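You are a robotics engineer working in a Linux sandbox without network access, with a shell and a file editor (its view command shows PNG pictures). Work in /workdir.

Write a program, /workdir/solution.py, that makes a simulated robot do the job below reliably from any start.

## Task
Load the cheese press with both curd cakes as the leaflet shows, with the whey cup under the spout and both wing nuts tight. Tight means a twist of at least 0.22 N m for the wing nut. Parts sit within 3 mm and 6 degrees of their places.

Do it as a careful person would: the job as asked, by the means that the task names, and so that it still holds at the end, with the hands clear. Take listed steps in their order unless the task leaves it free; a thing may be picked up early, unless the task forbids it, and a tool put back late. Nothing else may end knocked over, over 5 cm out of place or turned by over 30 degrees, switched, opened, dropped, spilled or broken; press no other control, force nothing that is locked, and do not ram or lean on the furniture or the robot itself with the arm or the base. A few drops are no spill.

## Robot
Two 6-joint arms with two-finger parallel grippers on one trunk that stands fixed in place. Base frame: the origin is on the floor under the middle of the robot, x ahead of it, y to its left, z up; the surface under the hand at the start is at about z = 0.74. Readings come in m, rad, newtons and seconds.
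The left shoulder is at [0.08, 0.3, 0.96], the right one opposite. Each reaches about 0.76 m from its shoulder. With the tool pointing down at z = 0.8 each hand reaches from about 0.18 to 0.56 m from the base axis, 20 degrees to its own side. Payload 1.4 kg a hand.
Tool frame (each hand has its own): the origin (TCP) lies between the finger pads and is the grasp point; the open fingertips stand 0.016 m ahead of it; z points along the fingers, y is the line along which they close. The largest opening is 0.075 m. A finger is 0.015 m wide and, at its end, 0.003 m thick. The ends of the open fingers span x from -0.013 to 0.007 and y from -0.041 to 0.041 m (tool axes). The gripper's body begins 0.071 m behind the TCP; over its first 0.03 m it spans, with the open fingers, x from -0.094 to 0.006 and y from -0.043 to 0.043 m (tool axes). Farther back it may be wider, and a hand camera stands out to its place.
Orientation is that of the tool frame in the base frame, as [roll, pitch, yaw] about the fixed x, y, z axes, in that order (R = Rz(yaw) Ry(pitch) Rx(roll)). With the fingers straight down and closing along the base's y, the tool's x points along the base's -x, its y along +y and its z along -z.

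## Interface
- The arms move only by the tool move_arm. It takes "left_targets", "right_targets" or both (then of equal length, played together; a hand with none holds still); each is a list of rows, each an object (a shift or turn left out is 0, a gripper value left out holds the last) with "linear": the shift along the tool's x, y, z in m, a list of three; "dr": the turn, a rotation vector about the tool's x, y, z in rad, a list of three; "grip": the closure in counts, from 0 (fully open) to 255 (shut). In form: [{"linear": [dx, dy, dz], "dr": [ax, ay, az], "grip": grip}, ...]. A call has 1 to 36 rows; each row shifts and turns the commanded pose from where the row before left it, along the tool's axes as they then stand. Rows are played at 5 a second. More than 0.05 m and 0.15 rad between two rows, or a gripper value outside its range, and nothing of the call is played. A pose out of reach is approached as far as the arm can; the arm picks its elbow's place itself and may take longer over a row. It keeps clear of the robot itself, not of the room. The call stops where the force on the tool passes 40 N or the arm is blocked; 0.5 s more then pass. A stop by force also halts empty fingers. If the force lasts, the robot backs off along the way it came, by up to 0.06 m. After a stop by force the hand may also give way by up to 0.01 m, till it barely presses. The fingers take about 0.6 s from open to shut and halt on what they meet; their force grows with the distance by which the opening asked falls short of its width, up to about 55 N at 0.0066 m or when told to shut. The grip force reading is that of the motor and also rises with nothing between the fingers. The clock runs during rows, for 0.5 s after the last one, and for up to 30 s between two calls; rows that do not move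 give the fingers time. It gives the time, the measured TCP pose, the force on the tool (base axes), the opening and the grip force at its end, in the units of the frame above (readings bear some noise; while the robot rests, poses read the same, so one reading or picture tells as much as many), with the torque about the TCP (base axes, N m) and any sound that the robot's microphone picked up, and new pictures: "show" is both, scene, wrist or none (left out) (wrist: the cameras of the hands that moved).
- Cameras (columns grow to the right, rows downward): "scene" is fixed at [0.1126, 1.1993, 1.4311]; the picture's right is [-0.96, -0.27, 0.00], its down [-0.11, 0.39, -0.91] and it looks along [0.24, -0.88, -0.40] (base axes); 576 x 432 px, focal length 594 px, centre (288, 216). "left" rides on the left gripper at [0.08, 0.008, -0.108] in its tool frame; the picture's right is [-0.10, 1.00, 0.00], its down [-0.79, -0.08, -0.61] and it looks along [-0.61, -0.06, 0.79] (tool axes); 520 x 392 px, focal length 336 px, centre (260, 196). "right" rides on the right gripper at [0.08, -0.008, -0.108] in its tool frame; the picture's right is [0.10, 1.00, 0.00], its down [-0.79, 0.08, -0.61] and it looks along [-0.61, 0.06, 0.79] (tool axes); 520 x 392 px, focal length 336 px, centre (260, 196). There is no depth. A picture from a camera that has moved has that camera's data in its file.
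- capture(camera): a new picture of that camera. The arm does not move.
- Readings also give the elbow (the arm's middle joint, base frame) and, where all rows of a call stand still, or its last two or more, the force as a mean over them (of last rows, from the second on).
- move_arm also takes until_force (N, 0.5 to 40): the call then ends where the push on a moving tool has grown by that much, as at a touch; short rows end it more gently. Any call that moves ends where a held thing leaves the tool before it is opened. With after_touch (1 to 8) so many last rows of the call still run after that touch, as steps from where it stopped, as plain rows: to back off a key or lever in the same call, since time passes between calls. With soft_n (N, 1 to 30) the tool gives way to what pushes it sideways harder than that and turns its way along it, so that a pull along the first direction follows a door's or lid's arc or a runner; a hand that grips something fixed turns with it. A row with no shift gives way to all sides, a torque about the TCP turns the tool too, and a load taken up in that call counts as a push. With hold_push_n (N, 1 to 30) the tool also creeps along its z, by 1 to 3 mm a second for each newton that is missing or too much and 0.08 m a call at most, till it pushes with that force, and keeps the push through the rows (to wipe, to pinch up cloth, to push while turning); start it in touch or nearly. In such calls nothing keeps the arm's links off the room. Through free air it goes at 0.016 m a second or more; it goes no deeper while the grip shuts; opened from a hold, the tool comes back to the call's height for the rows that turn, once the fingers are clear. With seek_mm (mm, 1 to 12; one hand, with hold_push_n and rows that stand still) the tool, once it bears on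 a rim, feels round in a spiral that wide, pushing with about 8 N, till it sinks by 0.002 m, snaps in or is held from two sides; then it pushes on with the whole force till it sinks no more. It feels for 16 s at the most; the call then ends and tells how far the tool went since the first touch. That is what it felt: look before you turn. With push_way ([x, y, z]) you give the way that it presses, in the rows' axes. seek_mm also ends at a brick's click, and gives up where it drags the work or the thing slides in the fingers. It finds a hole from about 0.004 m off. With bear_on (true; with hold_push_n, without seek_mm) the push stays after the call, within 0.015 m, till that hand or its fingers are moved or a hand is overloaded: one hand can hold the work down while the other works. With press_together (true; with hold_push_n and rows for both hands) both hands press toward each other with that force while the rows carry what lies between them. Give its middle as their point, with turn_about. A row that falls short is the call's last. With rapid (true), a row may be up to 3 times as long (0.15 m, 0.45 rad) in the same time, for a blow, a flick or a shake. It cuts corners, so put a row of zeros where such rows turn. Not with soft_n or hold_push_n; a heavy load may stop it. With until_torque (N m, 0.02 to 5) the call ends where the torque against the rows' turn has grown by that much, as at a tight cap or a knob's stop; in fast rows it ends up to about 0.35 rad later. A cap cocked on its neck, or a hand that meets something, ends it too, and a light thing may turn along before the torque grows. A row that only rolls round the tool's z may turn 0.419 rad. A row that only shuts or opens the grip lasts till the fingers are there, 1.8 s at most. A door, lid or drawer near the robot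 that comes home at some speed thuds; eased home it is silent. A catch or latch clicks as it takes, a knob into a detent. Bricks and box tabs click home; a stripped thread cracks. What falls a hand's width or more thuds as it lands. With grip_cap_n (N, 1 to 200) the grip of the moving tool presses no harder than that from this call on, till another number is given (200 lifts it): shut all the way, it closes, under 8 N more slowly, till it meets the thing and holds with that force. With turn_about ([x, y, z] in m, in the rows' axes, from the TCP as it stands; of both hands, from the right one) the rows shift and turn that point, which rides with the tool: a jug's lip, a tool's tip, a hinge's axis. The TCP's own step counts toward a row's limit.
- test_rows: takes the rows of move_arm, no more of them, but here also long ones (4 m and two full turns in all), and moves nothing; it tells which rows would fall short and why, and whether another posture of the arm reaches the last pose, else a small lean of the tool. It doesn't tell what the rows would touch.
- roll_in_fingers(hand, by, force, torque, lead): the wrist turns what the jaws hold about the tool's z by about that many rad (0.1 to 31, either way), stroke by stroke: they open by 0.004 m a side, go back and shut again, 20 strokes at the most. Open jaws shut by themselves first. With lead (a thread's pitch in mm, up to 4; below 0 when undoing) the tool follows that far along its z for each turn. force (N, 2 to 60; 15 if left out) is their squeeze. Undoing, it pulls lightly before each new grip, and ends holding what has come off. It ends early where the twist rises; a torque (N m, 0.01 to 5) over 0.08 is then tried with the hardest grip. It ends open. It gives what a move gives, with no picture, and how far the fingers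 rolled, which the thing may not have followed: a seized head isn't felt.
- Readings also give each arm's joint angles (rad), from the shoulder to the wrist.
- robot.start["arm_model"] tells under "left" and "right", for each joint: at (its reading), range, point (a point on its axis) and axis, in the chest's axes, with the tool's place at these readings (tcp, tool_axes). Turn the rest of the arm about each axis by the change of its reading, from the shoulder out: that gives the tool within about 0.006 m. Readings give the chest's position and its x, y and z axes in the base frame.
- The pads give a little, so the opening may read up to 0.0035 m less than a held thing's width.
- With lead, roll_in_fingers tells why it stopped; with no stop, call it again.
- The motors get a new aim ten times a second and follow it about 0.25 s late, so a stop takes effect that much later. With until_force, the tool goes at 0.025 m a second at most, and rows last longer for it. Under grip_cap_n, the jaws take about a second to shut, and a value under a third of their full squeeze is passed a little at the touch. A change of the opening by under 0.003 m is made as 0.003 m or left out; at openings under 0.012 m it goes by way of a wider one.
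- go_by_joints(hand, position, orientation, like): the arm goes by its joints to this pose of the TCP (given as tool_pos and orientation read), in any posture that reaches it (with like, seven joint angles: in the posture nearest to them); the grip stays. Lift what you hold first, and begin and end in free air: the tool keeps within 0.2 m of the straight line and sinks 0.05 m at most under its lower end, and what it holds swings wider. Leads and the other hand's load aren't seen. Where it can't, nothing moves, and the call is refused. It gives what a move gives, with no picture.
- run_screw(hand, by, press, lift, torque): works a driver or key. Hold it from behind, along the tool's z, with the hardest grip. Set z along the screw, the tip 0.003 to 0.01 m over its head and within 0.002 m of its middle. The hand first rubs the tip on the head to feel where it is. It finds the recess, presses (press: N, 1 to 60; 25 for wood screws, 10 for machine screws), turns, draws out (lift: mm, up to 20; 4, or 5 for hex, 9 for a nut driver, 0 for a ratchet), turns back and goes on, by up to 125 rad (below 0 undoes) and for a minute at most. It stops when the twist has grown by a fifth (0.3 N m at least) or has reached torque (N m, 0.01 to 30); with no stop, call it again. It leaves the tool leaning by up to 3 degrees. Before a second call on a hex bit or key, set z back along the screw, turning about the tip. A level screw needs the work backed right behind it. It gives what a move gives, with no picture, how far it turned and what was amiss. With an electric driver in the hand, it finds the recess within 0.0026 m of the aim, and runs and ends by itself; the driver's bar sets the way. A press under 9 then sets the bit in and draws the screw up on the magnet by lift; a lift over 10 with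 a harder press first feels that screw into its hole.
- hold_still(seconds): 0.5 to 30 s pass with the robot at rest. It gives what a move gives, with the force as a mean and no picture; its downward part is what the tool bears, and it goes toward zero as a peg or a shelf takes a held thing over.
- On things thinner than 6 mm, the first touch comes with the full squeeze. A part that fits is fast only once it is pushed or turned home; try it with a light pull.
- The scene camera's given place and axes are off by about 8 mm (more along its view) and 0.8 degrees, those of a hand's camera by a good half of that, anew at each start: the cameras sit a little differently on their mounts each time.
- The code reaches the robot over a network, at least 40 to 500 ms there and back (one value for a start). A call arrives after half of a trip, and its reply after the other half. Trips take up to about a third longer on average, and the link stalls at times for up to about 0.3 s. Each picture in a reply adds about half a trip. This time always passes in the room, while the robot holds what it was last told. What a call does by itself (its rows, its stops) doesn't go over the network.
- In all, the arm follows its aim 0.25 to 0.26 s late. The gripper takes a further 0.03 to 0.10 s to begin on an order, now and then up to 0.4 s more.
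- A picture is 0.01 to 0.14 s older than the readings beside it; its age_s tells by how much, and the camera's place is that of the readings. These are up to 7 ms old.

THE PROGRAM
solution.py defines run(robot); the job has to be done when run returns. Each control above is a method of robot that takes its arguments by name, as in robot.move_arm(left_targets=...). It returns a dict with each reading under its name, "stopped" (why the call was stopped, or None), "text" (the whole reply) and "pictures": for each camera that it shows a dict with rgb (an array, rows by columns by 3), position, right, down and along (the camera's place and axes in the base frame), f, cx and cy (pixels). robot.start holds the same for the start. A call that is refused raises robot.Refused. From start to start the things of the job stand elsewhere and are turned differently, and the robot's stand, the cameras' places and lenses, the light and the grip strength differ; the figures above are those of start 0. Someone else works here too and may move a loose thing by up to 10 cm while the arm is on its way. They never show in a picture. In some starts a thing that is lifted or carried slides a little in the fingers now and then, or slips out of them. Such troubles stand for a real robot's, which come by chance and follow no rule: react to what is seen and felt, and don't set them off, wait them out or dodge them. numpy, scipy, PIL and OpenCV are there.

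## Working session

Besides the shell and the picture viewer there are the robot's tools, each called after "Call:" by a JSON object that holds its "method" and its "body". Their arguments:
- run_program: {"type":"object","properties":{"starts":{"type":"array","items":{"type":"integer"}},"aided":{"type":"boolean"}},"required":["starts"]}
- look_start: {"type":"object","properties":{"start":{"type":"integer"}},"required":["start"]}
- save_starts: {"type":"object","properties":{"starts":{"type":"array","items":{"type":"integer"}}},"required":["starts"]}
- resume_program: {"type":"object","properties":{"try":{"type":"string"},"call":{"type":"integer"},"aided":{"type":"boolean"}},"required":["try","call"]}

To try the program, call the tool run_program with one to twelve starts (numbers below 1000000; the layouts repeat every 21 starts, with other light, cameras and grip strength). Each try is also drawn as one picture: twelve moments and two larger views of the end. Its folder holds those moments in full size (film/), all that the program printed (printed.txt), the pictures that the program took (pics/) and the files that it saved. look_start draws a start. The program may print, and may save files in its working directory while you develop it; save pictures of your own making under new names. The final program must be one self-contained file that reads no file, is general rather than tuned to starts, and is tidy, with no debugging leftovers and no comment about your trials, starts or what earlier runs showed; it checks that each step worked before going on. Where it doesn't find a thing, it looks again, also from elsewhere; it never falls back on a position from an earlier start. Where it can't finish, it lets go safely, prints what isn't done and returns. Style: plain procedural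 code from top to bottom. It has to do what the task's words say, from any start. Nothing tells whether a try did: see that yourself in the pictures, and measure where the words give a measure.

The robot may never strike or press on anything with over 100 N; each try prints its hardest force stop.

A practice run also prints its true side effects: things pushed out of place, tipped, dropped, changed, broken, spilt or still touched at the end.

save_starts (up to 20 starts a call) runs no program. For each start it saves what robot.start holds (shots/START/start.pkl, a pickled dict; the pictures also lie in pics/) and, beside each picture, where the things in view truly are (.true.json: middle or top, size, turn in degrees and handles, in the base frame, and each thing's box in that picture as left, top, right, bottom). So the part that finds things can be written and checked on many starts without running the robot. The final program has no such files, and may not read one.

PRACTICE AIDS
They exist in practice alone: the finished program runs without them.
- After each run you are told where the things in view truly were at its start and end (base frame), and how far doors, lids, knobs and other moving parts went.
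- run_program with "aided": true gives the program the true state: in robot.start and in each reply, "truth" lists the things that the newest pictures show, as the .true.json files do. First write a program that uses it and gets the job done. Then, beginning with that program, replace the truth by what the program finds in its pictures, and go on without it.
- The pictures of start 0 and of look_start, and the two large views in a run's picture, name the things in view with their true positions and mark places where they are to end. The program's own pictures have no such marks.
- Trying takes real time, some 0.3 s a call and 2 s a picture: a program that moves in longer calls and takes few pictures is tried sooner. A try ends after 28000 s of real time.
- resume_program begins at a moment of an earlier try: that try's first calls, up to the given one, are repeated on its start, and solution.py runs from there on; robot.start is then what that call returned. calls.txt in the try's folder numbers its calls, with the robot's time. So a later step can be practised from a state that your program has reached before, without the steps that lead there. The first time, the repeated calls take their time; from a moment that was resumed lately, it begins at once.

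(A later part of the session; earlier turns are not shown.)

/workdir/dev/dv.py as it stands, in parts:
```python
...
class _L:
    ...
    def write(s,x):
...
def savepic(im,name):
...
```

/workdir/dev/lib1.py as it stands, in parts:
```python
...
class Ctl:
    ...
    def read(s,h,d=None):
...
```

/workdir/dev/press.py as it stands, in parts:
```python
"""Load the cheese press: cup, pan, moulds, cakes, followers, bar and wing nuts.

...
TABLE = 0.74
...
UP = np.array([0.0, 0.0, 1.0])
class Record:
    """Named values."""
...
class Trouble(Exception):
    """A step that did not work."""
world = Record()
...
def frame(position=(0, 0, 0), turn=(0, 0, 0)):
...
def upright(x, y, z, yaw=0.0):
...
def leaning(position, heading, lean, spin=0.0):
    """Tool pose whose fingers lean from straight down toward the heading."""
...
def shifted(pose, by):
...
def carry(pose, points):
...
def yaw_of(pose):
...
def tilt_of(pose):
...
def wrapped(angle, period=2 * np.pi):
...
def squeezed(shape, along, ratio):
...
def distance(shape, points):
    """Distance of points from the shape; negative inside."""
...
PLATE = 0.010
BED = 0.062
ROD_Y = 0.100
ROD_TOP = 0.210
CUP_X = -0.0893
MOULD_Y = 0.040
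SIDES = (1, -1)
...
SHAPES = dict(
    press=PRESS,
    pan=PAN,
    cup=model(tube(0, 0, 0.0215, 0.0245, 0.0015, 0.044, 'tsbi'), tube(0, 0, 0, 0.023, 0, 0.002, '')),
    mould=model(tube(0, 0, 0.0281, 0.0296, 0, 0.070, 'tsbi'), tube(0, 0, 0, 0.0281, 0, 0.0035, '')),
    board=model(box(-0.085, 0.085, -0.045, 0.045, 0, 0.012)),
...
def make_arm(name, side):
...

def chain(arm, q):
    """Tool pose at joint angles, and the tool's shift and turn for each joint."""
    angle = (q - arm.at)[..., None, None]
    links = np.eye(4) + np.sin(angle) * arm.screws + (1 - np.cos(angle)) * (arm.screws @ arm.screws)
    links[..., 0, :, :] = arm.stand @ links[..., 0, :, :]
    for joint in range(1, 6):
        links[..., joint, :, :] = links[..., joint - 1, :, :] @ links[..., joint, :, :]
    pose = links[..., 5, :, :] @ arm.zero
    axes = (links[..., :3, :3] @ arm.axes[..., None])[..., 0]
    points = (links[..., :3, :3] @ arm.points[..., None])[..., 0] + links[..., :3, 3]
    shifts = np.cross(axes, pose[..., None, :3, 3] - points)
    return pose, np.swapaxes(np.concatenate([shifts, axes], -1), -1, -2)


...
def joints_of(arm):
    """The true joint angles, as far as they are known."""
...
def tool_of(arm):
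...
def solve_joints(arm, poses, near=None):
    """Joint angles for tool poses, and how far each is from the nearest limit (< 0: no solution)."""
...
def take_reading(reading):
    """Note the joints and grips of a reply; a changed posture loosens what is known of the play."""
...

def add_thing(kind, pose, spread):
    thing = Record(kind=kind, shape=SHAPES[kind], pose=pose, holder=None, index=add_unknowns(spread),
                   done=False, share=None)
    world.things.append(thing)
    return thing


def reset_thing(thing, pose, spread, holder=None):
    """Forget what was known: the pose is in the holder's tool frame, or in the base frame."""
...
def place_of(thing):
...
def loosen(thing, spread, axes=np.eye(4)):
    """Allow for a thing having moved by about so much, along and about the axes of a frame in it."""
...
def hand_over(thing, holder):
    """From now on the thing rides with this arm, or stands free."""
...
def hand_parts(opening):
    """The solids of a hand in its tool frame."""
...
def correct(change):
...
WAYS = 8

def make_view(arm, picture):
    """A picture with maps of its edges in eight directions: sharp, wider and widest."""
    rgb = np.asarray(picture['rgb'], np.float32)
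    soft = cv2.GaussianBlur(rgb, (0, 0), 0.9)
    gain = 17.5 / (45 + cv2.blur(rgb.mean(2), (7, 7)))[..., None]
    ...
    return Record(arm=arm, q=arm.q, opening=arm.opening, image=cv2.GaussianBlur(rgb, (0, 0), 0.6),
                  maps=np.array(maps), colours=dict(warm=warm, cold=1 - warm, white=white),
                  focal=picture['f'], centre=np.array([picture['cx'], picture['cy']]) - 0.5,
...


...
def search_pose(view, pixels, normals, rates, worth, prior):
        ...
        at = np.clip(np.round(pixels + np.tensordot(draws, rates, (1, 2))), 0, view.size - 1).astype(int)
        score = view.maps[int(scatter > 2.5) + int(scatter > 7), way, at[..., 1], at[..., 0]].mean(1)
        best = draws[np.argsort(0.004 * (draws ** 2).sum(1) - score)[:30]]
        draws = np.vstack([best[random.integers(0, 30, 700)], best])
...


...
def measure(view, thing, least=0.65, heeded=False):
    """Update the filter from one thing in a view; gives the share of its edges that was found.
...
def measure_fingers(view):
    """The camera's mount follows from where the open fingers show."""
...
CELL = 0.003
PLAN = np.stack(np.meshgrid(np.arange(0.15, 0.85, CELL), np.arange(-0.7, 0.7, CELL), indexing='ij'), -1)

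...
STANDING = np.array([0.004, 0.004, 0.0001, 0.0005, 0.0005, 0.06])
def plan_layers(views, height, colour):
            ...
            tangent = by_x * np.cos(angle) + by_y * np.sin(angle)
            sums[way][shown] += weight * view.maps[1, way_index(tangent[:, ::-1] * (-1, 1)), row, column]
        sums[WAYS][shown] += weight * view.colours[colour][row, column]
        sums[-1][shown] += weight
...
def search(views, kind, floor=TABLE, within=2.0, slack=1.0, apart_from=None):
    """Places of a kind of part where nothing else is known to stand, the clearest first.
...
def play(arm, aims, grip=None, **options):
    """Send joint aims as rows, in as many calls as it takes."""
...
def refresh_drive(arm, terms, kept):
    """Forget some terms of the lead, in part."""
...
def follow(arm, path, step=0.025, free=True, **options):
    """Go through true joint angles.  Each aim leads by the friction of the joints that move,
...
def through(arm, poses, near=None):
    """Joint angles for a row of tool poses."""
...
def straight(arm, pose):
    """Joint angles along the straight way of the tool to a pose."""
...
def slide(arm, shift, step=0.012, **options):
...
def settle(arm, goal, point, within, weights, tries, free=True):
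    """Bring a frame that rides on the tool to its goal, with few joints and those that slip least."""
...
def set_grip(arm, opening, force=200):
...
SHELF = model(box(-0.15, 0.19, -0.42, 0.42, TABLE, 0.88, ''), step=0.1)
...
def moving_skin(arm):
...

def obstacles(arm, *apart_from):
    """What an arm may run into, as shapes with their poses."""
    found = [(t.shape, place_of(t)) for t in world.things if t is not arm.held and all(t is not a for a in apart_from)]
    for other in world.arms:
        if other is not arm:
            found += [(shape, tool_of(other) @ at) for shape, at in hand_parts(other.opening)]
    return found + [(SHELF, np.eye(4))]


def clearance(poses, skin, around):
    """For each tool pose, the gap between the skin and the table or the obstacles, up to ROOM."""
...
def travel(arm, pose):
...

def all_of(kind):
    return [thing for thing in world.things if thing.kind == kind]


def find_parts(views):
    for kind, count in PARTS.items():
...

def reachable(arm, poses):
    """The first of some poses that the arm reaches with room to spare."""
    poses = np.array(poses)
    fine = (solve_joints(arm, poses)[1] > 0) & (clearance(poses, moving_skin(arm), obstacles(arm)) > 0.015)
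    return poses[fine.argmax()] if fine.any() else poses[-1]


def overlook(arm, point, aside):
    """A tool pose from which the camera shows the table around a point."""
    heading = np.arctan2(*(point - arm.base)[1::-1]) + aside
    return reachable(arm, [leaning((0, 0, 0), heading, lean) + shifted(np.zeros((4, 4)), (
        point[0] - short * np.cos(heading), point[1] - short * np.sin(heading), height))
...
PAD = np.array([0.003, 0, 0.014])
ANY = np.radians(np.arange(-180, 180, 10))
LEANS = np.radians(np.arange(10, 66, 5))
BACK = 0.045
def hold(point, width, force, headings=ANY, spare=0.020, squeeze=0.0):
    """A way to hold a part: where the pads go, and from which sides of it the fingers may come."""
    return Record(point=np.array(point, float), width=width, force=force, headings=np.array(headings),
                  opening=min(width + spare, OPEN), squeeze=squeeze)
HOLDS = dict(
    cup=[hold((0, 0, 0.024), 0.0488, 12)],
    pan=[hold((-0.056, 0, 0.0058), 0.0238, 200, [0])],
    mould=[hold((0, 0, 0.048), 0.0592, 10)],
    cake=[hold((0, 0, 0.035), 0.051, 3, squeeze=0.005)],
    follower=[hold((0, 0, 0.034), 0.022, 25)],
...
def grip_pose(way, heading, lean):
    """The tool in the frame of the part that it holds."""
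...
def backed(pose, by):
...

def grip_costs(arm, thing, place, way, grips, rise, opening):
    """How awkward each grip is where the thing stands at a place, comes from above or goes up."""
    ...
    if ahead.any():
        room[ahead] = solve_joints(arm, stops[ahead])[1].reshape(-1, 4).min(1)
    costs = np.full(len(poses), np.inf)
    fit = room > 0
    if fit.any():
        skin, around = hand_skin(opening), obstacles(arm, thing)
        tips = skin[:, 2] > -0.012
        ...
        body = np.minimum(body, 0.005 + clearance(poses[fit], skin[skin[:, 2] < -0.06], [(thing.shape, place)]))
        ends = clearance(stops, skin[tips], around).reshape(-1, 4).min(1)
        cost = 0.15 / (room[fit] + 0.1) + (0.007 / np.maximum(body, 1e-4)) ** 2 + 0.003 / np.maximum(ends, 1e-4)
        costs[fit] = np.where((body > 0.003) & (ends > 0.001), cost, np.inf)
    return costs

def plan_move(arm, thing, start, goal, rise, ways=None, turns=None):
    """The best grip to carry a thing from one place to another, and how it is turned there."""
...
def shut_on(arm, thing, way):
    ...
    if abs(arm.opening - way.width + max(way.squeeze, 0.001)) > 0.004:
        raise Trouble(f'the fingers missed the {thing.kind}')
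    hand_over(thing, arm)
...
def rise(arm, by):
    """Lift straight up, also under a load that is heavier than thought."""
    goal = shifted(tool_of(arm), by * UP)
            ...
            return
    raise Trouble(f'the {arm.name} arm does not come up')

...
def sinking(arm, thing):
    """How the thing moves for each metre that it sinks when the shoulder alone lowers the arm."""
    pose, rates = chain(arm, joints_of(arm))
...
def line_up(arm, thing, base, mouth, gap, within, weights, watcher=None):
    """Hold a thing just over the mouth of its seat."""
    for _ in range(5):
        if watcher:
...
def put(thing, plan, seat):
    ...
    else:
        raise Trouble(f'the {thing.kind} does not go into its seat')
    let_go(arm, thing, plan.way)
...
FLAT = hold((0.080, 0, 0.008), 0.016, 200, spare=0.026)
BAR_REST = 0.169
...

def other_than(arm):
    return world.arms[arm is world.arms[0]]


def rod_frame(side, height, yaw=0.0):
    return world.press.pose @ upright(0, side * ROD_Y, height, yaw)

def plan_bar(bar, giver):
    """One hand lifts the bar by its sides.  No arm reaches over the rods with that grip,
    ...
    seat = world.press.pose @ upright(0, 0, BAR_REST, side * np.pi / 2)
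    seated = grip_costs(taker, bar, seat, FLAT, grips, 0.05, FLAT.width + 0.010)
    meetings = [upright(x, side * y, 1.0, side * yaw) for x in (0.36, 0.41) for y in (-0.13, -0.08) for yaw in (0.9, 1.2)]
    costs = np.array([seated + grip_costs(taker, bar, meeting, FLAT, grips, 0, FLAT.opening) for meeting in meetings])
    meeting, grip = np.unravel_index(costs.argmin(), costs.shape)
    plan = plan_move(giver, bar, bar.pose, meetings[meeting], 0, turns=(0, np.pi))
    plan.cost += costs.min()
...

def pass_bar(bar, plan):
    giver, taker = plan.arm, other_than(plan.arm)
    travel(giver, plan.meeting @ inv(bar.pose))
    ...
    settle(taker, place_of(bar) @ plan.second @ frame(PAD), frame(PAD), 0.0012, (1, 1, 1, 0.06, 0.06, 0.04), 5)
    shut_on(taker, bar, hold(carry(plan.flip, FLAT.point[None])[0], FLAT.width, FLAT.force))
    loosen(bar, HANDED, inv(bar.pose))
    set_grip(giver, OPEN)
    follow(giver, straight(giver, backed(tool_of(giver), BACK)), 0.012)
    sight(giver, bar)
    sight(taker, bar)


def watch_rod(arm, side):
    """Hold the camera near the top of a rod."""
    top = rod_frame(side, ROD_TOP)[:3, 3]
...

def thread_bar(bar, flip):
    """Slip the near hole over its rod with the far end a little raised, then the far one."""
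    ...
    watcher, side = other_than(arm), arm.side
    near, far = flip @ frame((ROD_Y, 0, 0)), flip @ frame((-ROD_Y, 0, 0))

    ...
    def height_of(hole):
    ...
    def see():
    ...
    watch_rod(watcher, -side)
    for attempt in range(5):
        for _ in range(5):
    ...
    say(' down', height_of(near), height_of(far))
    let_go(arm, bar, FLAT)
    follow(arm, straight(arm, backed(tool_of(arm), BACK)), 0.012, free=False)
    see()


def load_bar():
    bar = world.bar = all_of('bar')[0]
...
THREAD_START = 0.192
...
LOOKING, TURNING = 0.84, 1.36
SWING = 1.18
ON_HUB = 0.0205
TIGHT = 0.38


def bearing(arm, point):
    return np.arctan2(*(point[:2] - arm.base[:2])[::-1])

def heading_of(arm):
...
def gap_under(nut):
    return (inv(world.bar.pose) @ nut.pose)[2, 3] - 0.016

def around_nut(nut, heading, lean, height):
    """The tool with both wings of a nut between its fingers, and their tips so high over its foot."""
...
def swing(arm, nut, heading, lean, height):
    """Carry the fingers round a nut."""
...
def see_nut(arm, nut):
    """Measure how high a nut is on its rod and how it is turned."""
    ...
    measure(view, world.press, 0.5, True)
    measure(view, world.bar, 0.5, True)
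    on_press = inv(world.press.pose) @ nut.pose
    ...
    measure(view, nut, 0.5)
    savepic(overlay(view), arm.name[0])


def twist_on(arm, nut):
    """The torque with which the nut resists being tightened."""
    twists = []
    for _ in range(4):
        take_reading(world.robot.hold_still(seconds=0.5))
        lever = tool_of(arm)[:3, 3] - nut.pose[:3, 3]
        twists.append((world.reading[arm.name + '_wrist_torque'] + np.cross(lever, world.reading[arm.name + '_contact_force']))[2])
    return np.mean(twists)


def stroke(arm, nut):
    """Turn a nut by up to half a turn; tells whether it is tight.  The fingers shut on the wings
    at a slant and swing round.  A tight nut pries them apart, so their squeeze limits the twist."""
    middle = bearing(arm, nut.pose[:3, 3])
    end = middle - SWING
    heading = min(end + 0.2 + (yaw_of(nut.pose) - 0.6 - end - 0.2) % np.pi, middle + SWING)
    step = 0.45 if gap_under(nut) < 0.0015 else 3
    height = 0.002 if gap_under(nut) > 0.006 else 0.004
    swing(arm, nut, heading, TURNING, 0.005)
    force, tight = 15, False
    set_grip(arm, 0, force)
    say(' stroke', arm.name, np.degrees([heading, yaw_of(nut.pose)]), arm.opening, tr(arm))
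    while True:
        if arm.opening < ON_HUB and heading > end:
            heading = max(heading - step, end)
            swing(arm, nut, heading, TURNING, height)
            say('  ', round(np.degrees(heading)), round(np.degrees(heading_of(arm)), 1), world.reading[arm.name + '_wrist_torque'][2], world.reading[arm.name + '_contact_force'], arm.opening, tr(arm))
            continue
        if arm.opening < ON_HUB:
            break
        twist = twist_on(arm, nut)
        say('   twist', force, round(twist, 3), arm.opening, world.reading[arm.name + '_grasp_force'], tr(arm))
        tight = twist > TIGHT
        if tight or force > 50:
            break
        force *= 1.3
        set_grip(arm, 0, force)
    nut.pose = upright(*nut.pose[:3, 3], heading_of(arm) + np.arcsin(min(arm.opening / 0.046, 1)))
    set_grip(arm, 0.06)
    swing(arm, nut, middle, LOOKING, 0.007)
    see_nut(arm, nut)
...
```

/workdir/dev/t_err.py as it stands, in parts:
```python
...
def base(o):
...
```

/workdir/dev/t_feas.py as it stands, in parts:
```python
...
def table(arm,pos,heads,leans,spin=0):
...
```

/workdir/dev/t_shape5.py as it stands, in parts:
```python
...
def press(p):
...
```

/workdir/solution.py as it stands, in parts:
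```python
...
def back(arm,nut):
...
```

View /workdir/runs/026_start3/film.png

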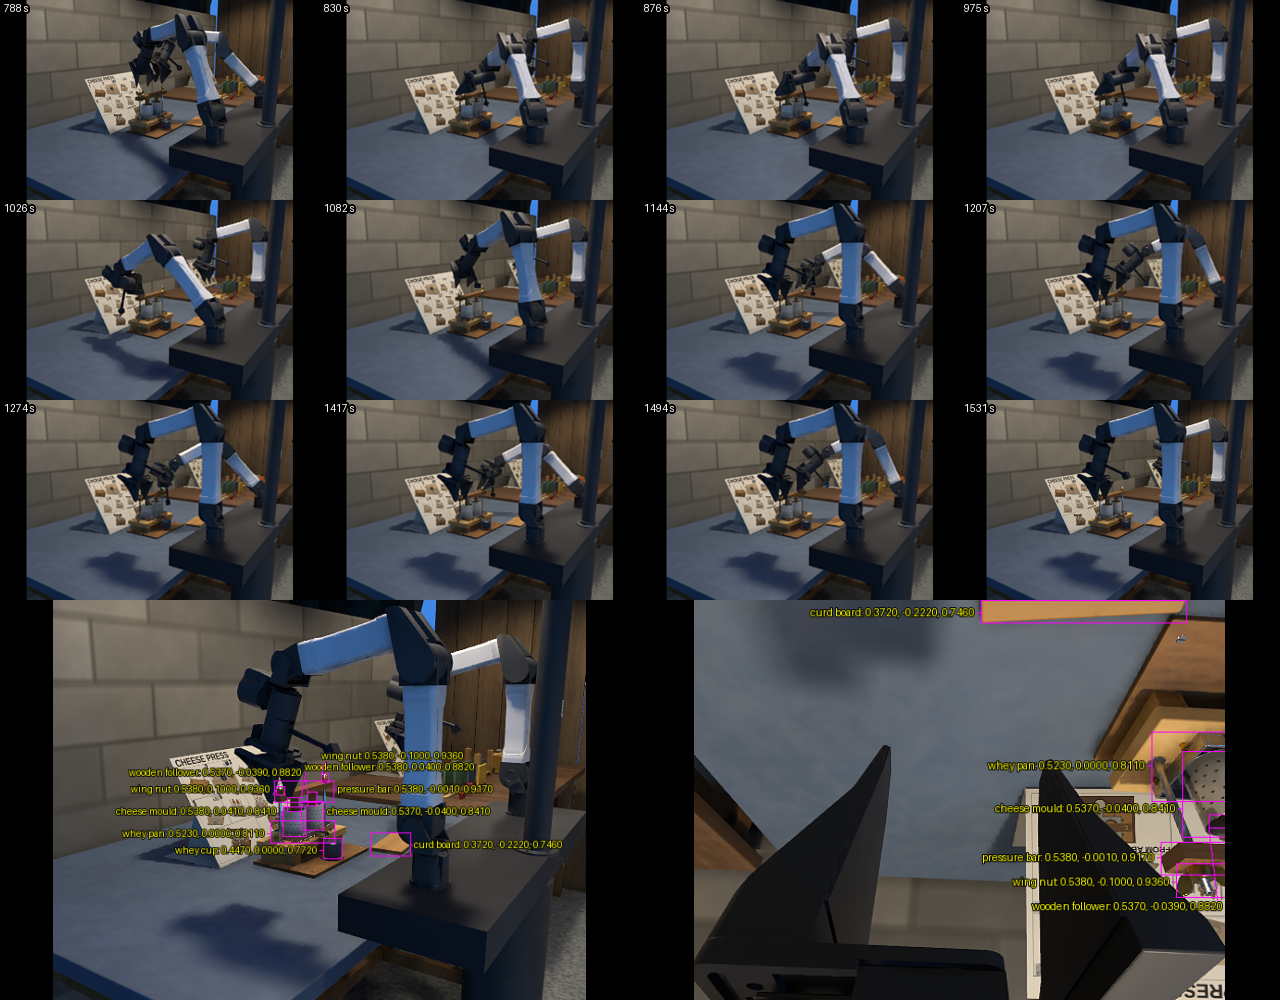

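```bash
cd /workdir/dev; cp -r src src_v2; python3 - <<'E'
import re
def sub(f,a,b,n=1):
    s=open(f).read(); assert a in s,(f,a); open(f,'w').write(s.replace(a,b)) 
# smaller views
sub('src/40_vision.py',"maps=np.array(maps), colours=dict(warm=warm, cold=1 - warm, white=white),",
 "maps=as_bytes(maps), colours=dict(warm=as_bytes(warm), cold=as_bytes(1 - warm), white=as_bytes(white)),")
sub('src/40_vision.py','def make_view(arm, picture):','''def as_bytes(shares):
    return np.round(255 * np.array(shares)).astype(np.uint8)


def make_view(arm, picture):''')
sub('src/40_vision.py',"at[..., 1], at[..., 0]].mean(1)\n","at[..., 1], at[..., 0]].mean(1) / 255\n")
sub('src/45_search.py',"sums[way][shown] += weight * view.maps","sums[way][shown] += weight / 255 * view.maps")
sub('src/45_search.py',"sums[WAYS][shown] += weight * view.colours","sums[WAYS][shown] += weight / 255 * view.colours")
sub('src/45_search.py',"np.arange(0.15, 0.85, CELL)","np.arange(0.15, 0.78, CELL)")
sub('src/30_arm.py',"""                   done=False, share=None)""","""                   done=False, lost=False, share=None)""")
sub('src/30_arm.py',"def add_thing(kind, pose, spread):",'''def all_of(kind):
    return [thing for thing in world.things if thing.kind == kind]


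def add_thing(kind, pose, spread):''')
sub('src/30_arm.py',"def chain(arm, q):",'''def other_than(arm):
    return world.arms[arm is world.arms[0]]


def chain(arm, q):''')
sub('src/50_motion.py','''def obstacles(arm, *apart_from):
    """What an arm may run into, as shapes with their poses."""
    found = [(t.shape, place_of(t)) for t in world.things if t is not arm.held and all(t is not a for a in apart_from)]
    for other in world.arms:
        if other is not arm:
            found += [(shape, tool_of(other) @ at) for shape, at in hand_parts(other.opening)]
    return found + [(SHELF, np.eye(4))]
''','''def scenery(apart_from):
    return [(t.shape, place_of(t)) for t in world.things if t is not apart_from] + [(SHELF, np.eye(4))]


def obstacles(arm):
    """What an arm may run into, as shapes with their poses."""
    other = other_than(arm)
    return scenery(arm.held) + [(shape, tool_of(other) @ at) for shape, at in hand_parts(other.opening)]
''')
s=open('src/50_motion.py').read()
s=s.rstrip('\n')+'''


def reachable(arm, poses):
    """The first of some poses that the arm reaches with room to spare, or else the last."""
    poses = np.array(poses)
    fine = (solve_joints(arm, poses)[1] > 0) & (clearance(poses, moving_skin(arm), obstacles(arm)) > 0.015)
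    return poses[fine.argmax()] if fine.any() else poses[-1]


'''
open('src/50_motion.py','w').write(s)
E
cat > src/60_look.py <<'E'
# ---------------------------------------------------------------- looking

PRESS_VIEWS = ((0.72, 0.40, 1.00, -0.45, 0.25), (0.62, 0.36, 0.98, 0.0, 0.15), (0.25, 0.40, 0.99, 0.75, 0.35),
               (0.75, 0.42, 0.96, -0.55, 0.7), (0.45, 0.37, 0.95, 0.1, 0.65, 0.3))
TABLE_VIEWS = ((0.30, 0.24, 0.99, 0.0, 0.0), (0.15, 0.44, 0.97, -0.1, 0.2), (-0.25, 0.44, 0.97, 0.0, 0.2),
               (-0.45, 0.27, 0.98, 0.0, 0.0), (-0.05, 0.33, 0.98, 0.0, 0.05))
REST = (-0.05, 0.30, 0.98, 0.0, 0.3)
PARTS = dict(board=1, cake=2, mould=2, follower=2, bar=1, pan=1, cup=1, nut=2)


def take_view(arm):
    return make_view(arm, world.robot.capture(camera=arm.name)['pictures'][arm.name])


def look(arm, *heeded):
    """Measure all that the hand's camera shows, and note how clearly each thing is seen."""
    view = take_view(arm)
    first = [thing for thing in world.things if thing is world.press or thing.holder or thing in heeded]
    for thing in first:
        thing.share = measure(view, thing, 0.5, True)
    for thing in world.things:
        if thing not in first:
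            thing.share = measure(view, thing)
    return view


def sight(arm, thing, *heeded):
    view = look(arm, thing, *heeded)
    if not thing.share:
        thing.lost = not thing.holder
        raise Trouble(f'the {thing.kind} is not where it was')
    return view


def around_shoulder(arm, bearing, reach, height, turn, lean, spin=0.0):
    """A tool pose by its place from the shoulder; angles count toward the robot's middle."""
    heading = -arm.side * bearing
    position = (arm.base[0] + reach * np.cos(heading), arm.base[1] + reach * np.sin(heading), height)
    return leaning(position, heading - arm.side * turn, lean, arm.side * spin)


def rest(arm):
    pose = around_shoulder(arm, *REST)
    if norm((pose - tool_of(arm))[:3, 3]) > 0.03:
        travel(arm, pose)


def survey(stations, aside=0.0):
    """Take pictures of the table from high up; the fingers and the press in them calibrate the arms."""
    views = []
    for arm in world.arms:
        rest(other_than(arm)) if world.press and views == [] else None
        for bearing, *station in stations:
            follow(arm, solve_joints(arm, around_shoulder(arm, bearing + aside, *station))[0])
            views.append(take_view(arm))
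            measure_fingers(views[-1])
            for place in [] if world.press else search(views[-1:], 'press', slack=4):
                if place.share > 0.65 and not world.press:
                    world.press = add_thing('press', place.pose, STANDING * (6, 6, 1, 1, 1, 1))
            if world.press:
                measure(views[-1], world.press)
        follow(arm, solve_joints(arm, around_shoulder(arm, *REST))[0])
    return views


def floors_for(kind):
    return (TABLE + SHAPES['board'].high[2], TABLE) if kind == 'cake' else (TABLE,)


def find_parts():
    for arm in world.arms:
        measure_fingers(take_view(arm))
        slide(arm, (REST[2] - tool_of(arm)[2, 3]) * UP, 0.025)
    for aside in (0, -0.14, -0.07):
        views = survey(PRESS_VIEWS + TABLE_VIEWS, aside)
        for kind, count in PARTS.items():
            for floor in floors_for(kind):
                for place in search(views, kind, floor) if world.press and len(all_of(kind)) < count else []:
                    new = all(norm((place.pose - twin.pose)[:2, 3]) > 0.03 for twin in all_of(kind))
                    if new and len(all_of(kind)) < count and place.share > (0.45 if kind == 'board' else 0.58):
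                        add_thing(kind, place.pose, STANDING)
        missing = [kind for kind, count in PARTS.items() if len(all_of(kind)) < count and kind != 'board']
        if not missing:
            return
    raise Trouble('not found: ' + ', '.join(missing))


def overlook(arm, point, aside, away):
    """A tool pose from which the camera shows a point over the fingertips, from about so far away."""
    heading = np.arctan2(*(point - arm.base)[1::-1]) + aside
    return reachable(arm, [leaning(point, heading, lean) @ frame((away + more) * np.array([0.44, 0, -0.9]) - arm.mount[:3, 3])
                           for more in (0, 0.04, 0.08, 0.14) for lean in (0.05, 0.25, 0.45, 0.6)])


def spot(thing, views, within, least):
    """Search views for a thing that is not where it was."""
    places = [place for floor in floors_for(thing.kind) for place in search(views, thing.kind, floor, within, apart_from=thing)]
    best = max([place for place in places if place.share > least], key=lambda place: place.score, default=None)
    if best:
        reset_thing(thing, best.pose, STANDING)
        thing.lost = False
    return best is not None


def find_again(thing):
    """Look for a thing from above its last place, then from around that, then all over the table."""
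    point, views = thing.pose[:3, 3], []
    arm = world.arms[int(point[1] < 0)]
    rest(other_than(arm))
    for aside, step in ((0, (0, 0, 0)), (0.5, (0.08, 0, 0)), (-0.5, (-0.08, 0, 0)), (0, (0, 0.1, 0)), (0, (0, -0.1, 0))):
        try:
            travel(arm, overlook(arm, point + step, aside, 0.32))
        except Trouble:
            continue
        views.append(look(arm, thing))
        thing.lost = (thing.share or 0) < 0.7
        if not thing.lost or spot(thing, views, 0.12 + 0.04 * len(views), 0.64):
            return
    rest(arm)
    if not spot(thing, survey(PRESS_VIEWS[:2] + TABLE_VIEWS), 2.0, 0.6):
        raise Trouble(f'the {thing.kind} cannot be found')


E
sed -i '/rest(other_than(arm)) if world.press/d' src/60_look.py
python3 - <<'E'
def sub(f,a,b,n=1):
    s=open(f).read(); assert a in s,(f,a); open(f,'w').write(s.replace(a,b)) 
f='/workdir/dev/src/70_plan.py'
sub(f,"def grip_costs(arm, thing, place, way, grips, rise, opening):","def grip_costs(arm, thing, place, grips, rise, opening, slack=0.0):")
sub(f,"reshape(-1, 4).min(1)\n    costs","reshape(-1, 4).min(1) + 20 * slack\n    costs")
sub(f,"obstacles(arm, thing)","scenery(thing)")
sub(f,"        ends = clearance(stops, skin[tips], around).reshape(-1, 4).min(1)\n","        ends = clearance(stops, skin[tips], around).reshape(-1, 4).min(1)\n")
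sub(f,"(body > 0.003) & (ends > 0.001)","(body + slack > 0.003) & (ends + slack > 0.001)")
s=open(f).read()
s=s[:s.index('def plan_move')]+'''def plan_move(arm, thing, goal, rise, turns):
    """The best grip to carry a thing to a goal, where it may stand at any of some turns."""
    plans = []
    for way in HOLDS[thing.kind]:
        grips = np.array([grip_pose(way, heading, lean) for lean in LEANS for heading in way.headings])
        taking = grip_costs(arm, thing, thing.pose, grips, 0.025, way.opening).reshape(len(LEANS), -1)
        costs = taking + 0.4 * (LEANS[:, None] - 0.55) ** 2
        for turn in (0,) if way.headings is ANY or np.isinf(taking).all() else turns:
            putting = grip_costs(arm, thing, goal @ upright(0, 0, 0, turn), grips, rise, way.width + 0.010).reshape(taking.shape)
            total = (costs + (putting.min(1, keepdims=True) if way.headings is ANY else putting)).ravel()
            plans.append(Record(arm=arm, thing=thing, way=way, grip=grips[total.argmin()], turn=turn, cost=total.min()))
    return cheapest(plans)


def cheapest(plans):
    return min(plans, key=lambda plan: plan.cost)


def best_turn(thing, goal, rise, turns):
    """How to turn a thing at its goal, now that it shows how it sits in the fingers."""
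    arm = thing.holder
    grips = np.array([upright(0, 0, 0, turn) @ inv(thing.pose) for turn in turns])
    costs = grip_costs(arm, thing, goal, grips, rise, arm.way.width + 0.010, 0.002)
    if np.isinf(costs).all():
        raise Trouble(f'the {thing.kind} sits badly in the fingers')
    return turns[costs.argmin()]


'''
s=s.replace("headings=np.array(headings),","headings=headings,")
open(f,'w').write(s)
E
cat > src/80_handle.py <<'E'
# ---------------------------------------------------------------- taking and putting

LEVEL = (1, 1, 0.5, 0.025, 0.025, 0.002)
SQUARE = (1, 1, 0.5, 0.04, 0.04, 0.06)
GRIPPED = np.array([0.0004, 0.001, 0.0004, 0.008, 0.02, 0.008])
RELEASED = np.array([0.0008, 0.0008, 0.0015, 0.02, 0.02, 0.01])
ASKEW = np.array([0.002, 0.002, 0.002, 0.05, 0.05, 0.03])


def loose_things():
    return [thing for thing in world.things if thing.kind in HOLDS and not thing.done and not thing.holder]


def shut_on(arm, thing, way):
    if way.squeeze:
        set_grip(arm, way.width - 0.001, way.force)
    set_grip(arm, 0, way.force)
    if abs(arm.opening - way.width + max(way.squeeze, 0.001)) > 0.004:
        raise Trouble(f'the fingers missed the {thing.kind}')
    hand_over(thing, arm)
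    arm.way = way
    refresh_drive(arm, slice(3, 4), 0)
    thing.pose = shifted(thing.pose, (0, -carry(thing.pose, way.point[None])[0, 1], 0))
    loosen(thing, GRIPPED, inv(thing.pose))
    if way.squeeze:
        thing.shape = squeezed(thing.shape, thing.pose[1, :3], arm.opening / way.width)


def rise(arm, by):
    """Lift straight up, also under a load that is heavier than thought."""
    goal = shifted(tool_of(arm), by * UP)
    for _ in range(4):
        follow(arm, straight(arm, goal), 0.012)
        if (goal - tool_of(arm))[2, 3] < 0.005:
            return
    raise Trouble(f'the {arm.name} arm does not come up')


def draw_back(arm, by=BACK):
    follow(arm, straight(arm, backed(tool_of(arm), by)), 0.012, free=False)


def take(plan):
    """Close in on a thing in steps, measuring it at each, and lift it."""
    arm, thing = plan.arm, plan.thing
    rest(other_than(arm))
    set_grip(arm, plan.way.opening)
    grip = thing.pose @ plan.grip
    travel(arm, reachable(arm, [shifted(backed(grip, back), up * UP) for back in (0.10, 0.07, BACK) for up in (0.04, 0.02, 0)]))
    view = sight(arm, thing)
    for other in loose_things():
        if other.share == 0 and norm((other.pose - grip)[:2, 3]) < 0.25:
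            spot(other, [view], 0.12, 0.72)
    travel(arm, backed(thing.pose @ plan.grip, BACK))
    sight(arm, thing)
    if np.isinf(grip_costs(arm, thing, thing.pose, plan.grip[None], 0.025, plan.way.opening, 0.002)[0]):
        raise Trouble(f'there is no room to take the {thing.kind} that way')
    follow(arm, straight(arm, shifted(thing.pose @ plan.grip, 0.004 * UP)), 0.012)
    sight(arm, thing)
    settle(arm, thing.pose @ plan.grip @ frame(PAD), frame(PAD), 0.001, (1, 1, 1, 0.04, 0.04, 0.04), 5)
    thing.source = upright(*thing.pose[:3, 3], yaw_of(thing.pose))
    shut_on(arm, thing, plan.way)
    rise(arm, 0.025)
    sight(arm, thing)


def let_go(arm, height):
    """Open the fingers round a thing that then stands at this height, and draw them back."""
    thing = arm.held
    set_grip(arm, arm.way.width + 0.010)
    hand_over(thing, None)
    loosen(thing, RELEASED)
    thing.pose = shifted(thing.pose, (height - thing.pose[2, 3]) * UP)
    draw_back(arm)


def set_down(thing, place):
    arm = thing.holder
    travel(arm, shifted(place, 0.02 * UP) @ inv(thing.pose))
    look(arm)
    settle(arm, shifted(place, 0.01 * UP), thing.pose, 0.002, LEVEL, 2)
    follow(arm, straight(arm, shifted(place, -0.002 * UP) @ inv(thing.pose)), 0.004, free=False)
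    let_go(arm, place[2, 3])
    sight(arm, thing)


def sinking(arm, thing):
    """How the thing moves for each metre that it sinks when the shoulder alone lowers the arm."""
    pose, rates = chain(arm, joints_of(arm))
    rate = rates[:3, 1] + np.cross(rates[3:, 1], place_of(thing)[:3, 3] - pose[:3, 3])
    return rate / -rate[2], np.eye(6)[1] / -rate[2]


def rod_frame(side, height, yaw=0.0):
    return world.press.pose @ upright(0, side * ROD_Y, height, yaw)


def watch_rod(arm, side):
    """Hold the camera near the top of a rod."""
    top = rod_frame(side, ROD_TOP)[:3, 3]
    travel(arm, reachable(arm, [leaning(top + (-away * np.cos(heading), -away * np.sin(heading), 0.05), heading, lean)
                                for heading in -arm.side * np.radians([70, 60, 50, 40]) for lean in (0.6, 0.75)
                                for away in (0.06, 0.09, 0.12)]))


def seat_in(base, place, mouth, until, within, play=0.0, front=0.0, turns=ANY, rod=0):
    """A seat by its place on a base.  Its mouth is so high, a part is let go so high, has to be
    lined up within so much and has so much play.  It may have to come in from the front,
    or go over a rod, which the other hand's camera then watches."""
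    return Record(base=base, place=place, mouth=mouth, until=until, within=within, play=play, front=front,
                  turns=turns, rod=rod, lowest=max(until, 0), rise=mouth - max(until, 0) + 0.015)


def over_seat(seat, height, turn=0.0):
    return upright(*carry(seat.base.pose, seat.place + height * UP[None])[0], yaw_of(seat.base.pose) + turn)


def line_up(thing, seat, turn, aside):
    """Hold a thing just over the mouth of its seat."""
    arm, weights = thing.holder, SQUARE if len(seat.turns) == 1 else LEVEL
    for _ in range(5):
        if seat.rod:
            look(other_than(arm), thing)
        sight(arm, thing, seat.base)
        goal = shifted(over_seat(seat, seat.mouth, turn), aside - 0.0025 * sinking(arm, thing)[0])
        if settle(arm, goal, thing.pose, seat.within, weights, 0) and norm((place_of(thing) - goal)[:2, 3]) < 1.3 * seat.within:
            return
        settle(arm, goal, thing.pose, 0.8 * seat.within, weights, 4)


def check_seat(arm, thing, seat):
    """Make sure that a thing sits where it belongs, if need be from other sides."""
    look(arm, thing, seat.base)
    for aside in (0, 0.4, -0.4):
        if not thing.share:
            loosen(thing, ASKEW * abs(aside))
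            travel(arm, overlook(arm, thing.pose[:3, 3] + thing.shape.high[2] * UP, aside, 0.2))
            look(arm, thing, seat.base)
    thing.lost = not thing.share
    miss = inv(over_seat(seat, 0)) @ thing.pose
    turned = abs(yaw_of(miss)) if len(seat.turns) == 1 else 0
    if thing.lost or norm(miss[:3, 3]) > 0.003 + seat.play or max(tilt_of(miss), turned) > 0.09:
        raise Trouble(f'the {thing.kind} does not sit in its place')


def put(thing, seat):
    """Lower a held thing into its seat and let go."""
    arm = thing.holder
    turn = best_turn(thing, over_seat(seat, seat.lowest), seat.rise, seat.turns)

    def at(height, short=0.0):
        return over_seat(seat, height, turn) @ frame((-short, 0, 0))

    travel(arm, at(seat.mouth + 0.015, seat.front) @ inv(thing.pose))
    if seat.front:
        sight(arm, thing, seat.base)
        settle(arm, at(seat.mouth + 0.015, seat.front), thing.pose, 0.002, SQUARE, 3)
        follow(arm, straight(arm, at(seat.mouth + 0.012) @ inv(thing.pose)), 0.012)
    if seat.rod:
        watch_rod(other_than(arm), seat.rod)
    for aside in seat.within * 1.5 * np.array([(0, 0, 0), (0, 0, 0), (1, 0, 0), (-1, 0, 0), (0, 1, 0), (0, -1, 0)]):
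        line_up(thing, seat, turn, aside)
        entered = joints_of(arm) + sinking(arm, thing)[1] * ((place_of(thing) - at(seat.mouth))[2, 3] + 0.002)
        depths = np.linspace(seat.mouth - 0.002, seat.until, int((seat.mouth - seat.until) / 0.012) + 2)[1:]
        path = through(arm, [shifted(at(depth), aside) @ inv(thing.pose) for depth in depths], entered)
        follow(arm, [entered, *path], 0.004, free=False)
        look(arm)
        if (place_of(thing) - at(seat.lowest))[2, 3] < min(0.5 * (seat.mouth - seat.lowest), 0.006):
            let_go(arm, at(0)[2, 3])
            return check_seat(arm, thing, seat)
        rise(arm, max((at(seat.mouth + 0.006) - place_of(thing))[2, 3], 0.008))
    raise Trouble(f'the {thing.kind} does not go into its seat')


E
python3 - <<'E'
def sub(f,a,b,n=1):
    s=open(f).read(); assert a in s,(f,a); open(f,'w').write(s.replace(a,b)) 
f='/workdir/dev/src/84_bar.py'
s=open(f).read()
s=s[:s.index('def other_than')]+s[s.index('def plan_bar'):s.index('def watch_rod')]+s[s.index('def thread_bar'):s.index('def load_bar')]
s=''.join(l for l in s.splitlines(1) if not l.lstrip().startswith('say('))
open(f,'w').write(s)
sub(f,"grip_costs(taker, bar, seat, FLAT, grips,","grip_costs(taker, bar, seat, grips,")
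sub(f,"grip_costs(taker, bar, meeting, FLAT, grips,","grip_costs(taker, bar, meeting, grips,")
sub(f,"plan_move(giver, bar, bar.pose, meetings[meeting], 0, turns=(0, np.pi))","plan_move(giver, bar, meetings[meeting], 0, (0, np.pi))")
sub(f,"def pass_bar(bar, plan):\n    giver, taker = plan.arm, other_than(plan.arm)","def pass_bar(plan):\n    bar, giver, taker = plan.thing, plan.arm, other_than(plan.arm)")
sub(f,"    shut_on(taker, bar, hold(carry(plan.flip, FLAT.point[None])[0], FLAT.width, FLAT.force))\n","    shut_on(taker, bar, Record(**{**vars(FLAT), 'point': carry(plan.flip, FLAT.point[None])[0]}))\n    bar.source, bar.flip = None, plan.flip\n")
sub(f,"    follow(giver, straight(giver, backed(tool_of(giver), BACK)), 0.012)\n    sight(giver, bar)\n","    draw_back(giver)\n    look(giver, bar)\n")
sub(f,"def thread_bar(bar, flip):","def thread_bar(bar):")
sub(f,"flip @ frame((ROD_Y, 0, 0)), flip @ frame((-ROD_Y, 0, 0))","bar.flip @ frame((ROD_Y, 0, 0)), bar.flip @ frame((-ROD_Y, 0, 0))")
sub(f,"for attempt in range(5)","for _ in range(5)")
sub(f,"""    let_go(arm, bar, FLAT)
    follow(arm, straight(arm, backed(tool_of(arm), BACK)), 0.012, free=False)
    see()
""","""    if max(height_of(near), height_of(far)) > BAR_REST - ROD_TOP + 0.012:
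        raise Trouble('the bar jams on the rods')
    let_go(arm, rod_frame(0, BAR_REST)[2, 3])
    look(watcher, bar)
    sight(arm, bar)
    if max(height_of(near), height_of(far)) > BAR_REST - ROD_TOP + 0.004:
        raise Trouble('the bar does not lie on the followers')
""")
f='/workdir/dev/src/86_nuts.py'
s=open(f).read()
s=''.join(l for l in s.splitlines(1) if not l.lstrip().startswith(('say(','savepic(')))
s=s[:s.index('def twist_on')]+'''def twist_on(arm, nut):
    """The torque with which the nut resists being tightened."""
    twists = []
    for _ in range(4):
        take_reading(world.robot.hold_still(seconds=1.0))
        lever = tool_of(arm)[:3, 3] - nut.pose[:3, 3]
        twists.append(world.reading[arm.name + '_wrist_torque'] + np.cross(lever, world.reading[arm.name + '_contact_force']))
    return np.mean(twists, axis=0)[2]


def stroke(arm, nut):
    """Turn a nut by up to half a turn; tells whether it is tight.  The fingers shut on the wings
    at a slant and swing round.  A nut that resists pries them apart, so their squeeze limits the twist.
    It is tight when it no longer creeps under a firm twist."""
    middle = bearing_of(arm, nut)
    end = middle - SWING
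    heading = min(end + (yaw_of(nut.pose) - 0.45 - end) % np.pi - 0.15, middle + SWING)
    step, force = (0.45, 28) if gap_under(nut) < 0.0015 else (np.pi, 15)
    height = 0.002 if gap_under(nut) > 0.006 else 0.004
    swing(arm, nut, heading, TURNING, 0.005)
    set_grip(arm, 0, force)
    tight = False
    for _ in range(30):
        if arm.opening < ON_HUB and heading <= end:
            break
        if arm.opening < ON_HUB:
            heading = max(heading - step, end)
            try:
                swing(arm, nut, heading, TURNING, height)
            except Trouble:
                if LEFT_THE_TOOL not in (world.reading['stopped'] or ''):
                    raise
            continue
        before = arm.opening
        twist = twist_on(arm, nut)
        if arm.opening > ON_HUB and twist < FIRM and force < 55:
            force *= 1.4
            set_grip(arm, 0, force)
        elif before - arm.opening < 0.00025:
            tight = twist > TIGHT
            break
    nut.pose = upright(*nut.pose[:3, 3], heading_of(arm) + np.arcsin(min(arm.opening / 0.046, 1)))
    set_grip(arm, 0.06)
    swing(arm, nut, middle, LOOKING, 0.007)
    see_nut(arm, nut)
    return tight


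def screw(side, gap=-1.0):
    """Turn a nut down till it is tight, or so near to the bar; tells whether it had to be turned."""
    arm, nut = world.arms[side < 0], world.nuts[side]
    rest(other_than(arm))
    set_grip(arm, 0.06)
    travel(arm, backed(around_nut(nut, bearing_of(arm, nut), LOOKING, 0.007), 0.06))
    look(arm, nut)
    follow(arm, straight(arm, backed(tool_of(arm), -0.06)), 0.012)
    see_nut(arm, nut)
    for count in range(30):
        yaw = yaw_of(nut.pose)
        if gap_under(nut) < gap or stroke(arm, nut):
            draw_back(arm, 0.06)
            return count > 0 or abs(wrapped(yaw_of(nut.pose) - yaw, np.pi)) > 0.15
    raise Trouble(f'the {arm.name} nut does not get tight')


def tighten_nuts():
    """Bring both nuts down to the bar, then tighten them in turn till neither gives any more."""
    screw(1, 0.0012)
    screw(-1)
    for side in SIDES * 4:
        if not screw(side):
            return
    raise Trouble('the nuts keep giving')


'''
s=s.replace("TIGHT = 0.38\n","TIGHT, FIRM = 0.35, 1.1\nLEFT_THE_TOOL = 'the held thing left the tool'\n")
s=s.replace('''def bearing(arm, point):
    return np.arctan2(*(point[:2] - arm.base[:2])[::-1])''','''def bearing_of(arm, nut):
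    return np.arctan2(*(nut.pose[:3, 3] - arm.base)[1::-1])''')
s=s.replace("world.bar.pose","all_of('bar')[0].pose").replace("measure(view, world.bar,","measure(view, all_of('bar')[0],")
open(f,'w').write(s)
E
cat > src/90_job.py <<'E'
# ---------------------------------------------------------------- the job

SYMMETRY = dict(pan=(0,), bar=(0, np.pi), nut=(0, np.pi))
AWKWARD = 9.0


def free_places(thing):
    """Open places on the table, spread out from the middle in front of the press."""
    grid = np.array([(x, y, TABLE + 0.005) for x in np.arange(0.30, 0.56, 0.03) for y in np.arange(-0.51, 0.52, 0.03)])
    gaps = np.min([distance(shape, carry(inv(at), grid)) for shape, at in scenery(thing)], axis=0)
    gaps -= norm(thing.shape.skin[:, :2], axis=1).max()
    places = []
    for k in np.argsort(norm(grid[:, :2] - (0.33, 0), axis=1) - 4 * np.minimum(gaps, 0.05)):
        if gaps[k] > 0.02 and all(norm(grid[k] - place[:3, 3]) > 0.1 for place in places):
            places.append(upright(*grid[k, :2], TABLE))
    return places[:10]


def make_way(thing, plan_for):
    """Move a thing, or else a neighbour, to a place where a good plan for it opens up."""
    for mover in sorted(loose_things(), key=lambda other: norm((other.pose - thing.pose)[:2, 3]))[:4]:
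        stood, turns = mover.pose, SYMMETRY.get(mover.kind, ANY)
        for place in free_places(mover):
            move = cheapest([plan_move(arm, mover, place, 0.02, turns) for arm in world.arms])
            mover.pose = place
            helps = move.cost < AWKWARD and plan_for(thing).cost < AWKWARD
            mover.pose = stood
            if helps:
                take(move)
                return set_down(mover, place @ upright(0, 0, 0, best_turn(mover, place, 0.02, turns)))


def fetch(kind, plan_for):
    """Take the part of a kind that is easiest to bring to its place."""
    plan = cheapest([plan_for(thing) for thing in loose_things() if thing.kind == kind])
    if plan.cost > AWKWARD:
        make_way(plan.thing, plan_for)
        plan = plan_for(plan.thing)
    if np.isinf(plan.cost):
        raise Trouble(f'there is no way to take the {kind}')
    take(plan)
    return plan


def load(kind, seat):
    goal = over_seat(seat, seat.lowest)
    thing = fetch(kind, lambda part: cheapest([plan_move(arm, part, goal, seat.rise, seat.turns) for arm in world.arms])).thing
    put(thing, seat)
    thing.done = True
    return thing


def load_cup():
    load('cup', seat_in(world.press, (CUP_X, 0, PLATE), 0.0065, -0.004, 0.0006))


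def load_pan():
    load('pan', seat_in(world.press, (0, 0, BED), 0.008, -0.004, 0.0007, front=0.065, turns=(0,)))


def load_mould(side):
    world.moulds[side] = load('mould', seat_in(all_of('pan')[0], (0, side * MOULD_Y, 0.004), 0.004, -0.004, 0.0006))


def load_cake(side):
    load('cake', seat_in(world.moulds[side], (0, 0, 0.0035), 0.0665, 0.0405, 0.001, play=0.004))


def load_follower(side):
    load('follower', seat_in(world.moulds[side], (0, 0, 0.049), 0.021, 0.001, 0.0008, play=0.002))


def load_bar():
    bar = all_of('bar')[0]
    if not bar.holder:
        pass_bar(fetch('bar', lambda part: cheapest([plan_bar(part, arm) for arm in world.arms])))
    thread_bar(bar)
    bar.done = True


def load_nut(side):
    world.nuts[side] = load('nut', seat_in(world.press, (0, side * ROD_Y, THREAD_START), ROD_TOP - THREAD_START,
                                           -0.004, 0.0005, play=0.002, turns=ANY[::2], rod=side))


STEPS = [('finding the parts', find_parts), ('the cup', load_cup), ('the pan', load_pan),
         ('the right mould', load_mould, -1), ('the left mould', load_mould, 1),
         ('the left cake', load_cake, 1), ('the right cake', load_cake, -1),
         ('the left follower', load_follower, 1), ('the right follower', load_follower, -1),
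         ('the bar', load_bar), ('the right nut', load_nut, -1), ('the left nut', load_nut, 1),
         ('tightening the nuts', tighten_nuts)]


def empty_hands():
    """After a mishap: open and draw back, note what has dropped, and put back what is still held."""
    for arm in sorted(world.arms, key=lambda arm: arm.held is not None):
        thing = arm.held
        if thing:
            set_grip(arm, 0, arm.way.force)
        if thing and arm.opening > 0.6 * arm.way.width:
            rise(arm, 0.045)
            if thing.source is not None:
                set_down(thing, thing.source)
            continue
        if thing:
            hand_over(thing, None)
            reset_thing(thing, upright(*thing.pose[:2, 3], TABLE, yaw_of(thing.pose)), STANDING)
            thing.lost = True
        if clearance(tool_of(arm)[None], moving_skin(arm), obstacles(arm))[0] < 0.02:
            set_grip(arm, max(arm.opening, 0.06))
            draw_back(arm)


def insist(step, *arguments):
    """Do a step; after a mishap, sort things out and do it again.  Tells whether it got done."""
    for attempt in range(6):
        try:
            if attempt:
                empty_hands()
            for thing in world.things:
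                if thing.lost:
                    find_again(thing)
            step(*arguments)
            return True
        except (Trouble, world.robot.Refused) as trouble:
            print(f'Mishap: {trouble}.')
    return False


def withdraw():
    empty_hands()
    for arm in world.arms:
        rest(arm)


def begin(robot):
    world.robot, world.reading, world.cov = robot, robot.start, np.zeros((0, 0))
    world.things, world.press, world.moulds, world.nuts = [], None, {}, {}
    world.arms = [make_arm('left', 1), make_arm('right', -1)]
    correct(np.zeros(len(world.cov)))
    take_reading(robot.start)


def run(robot):
    begin(robot)
    steps = list(STEPS)
    while steps and insist(*steps[0][1:]):
        steps.pop(0)
    insist(withdraw)
    print('Not done: ' + ', '.join(step[0] for step in steps) + '.' if steps else 'The press is loaded and both nuts are tight.')
E
sh build.sh; python3 -c "import press"; python3 -m pyflakes press.py 2>&1 | head
```

```text
python3.13: No module named pyflakes
```

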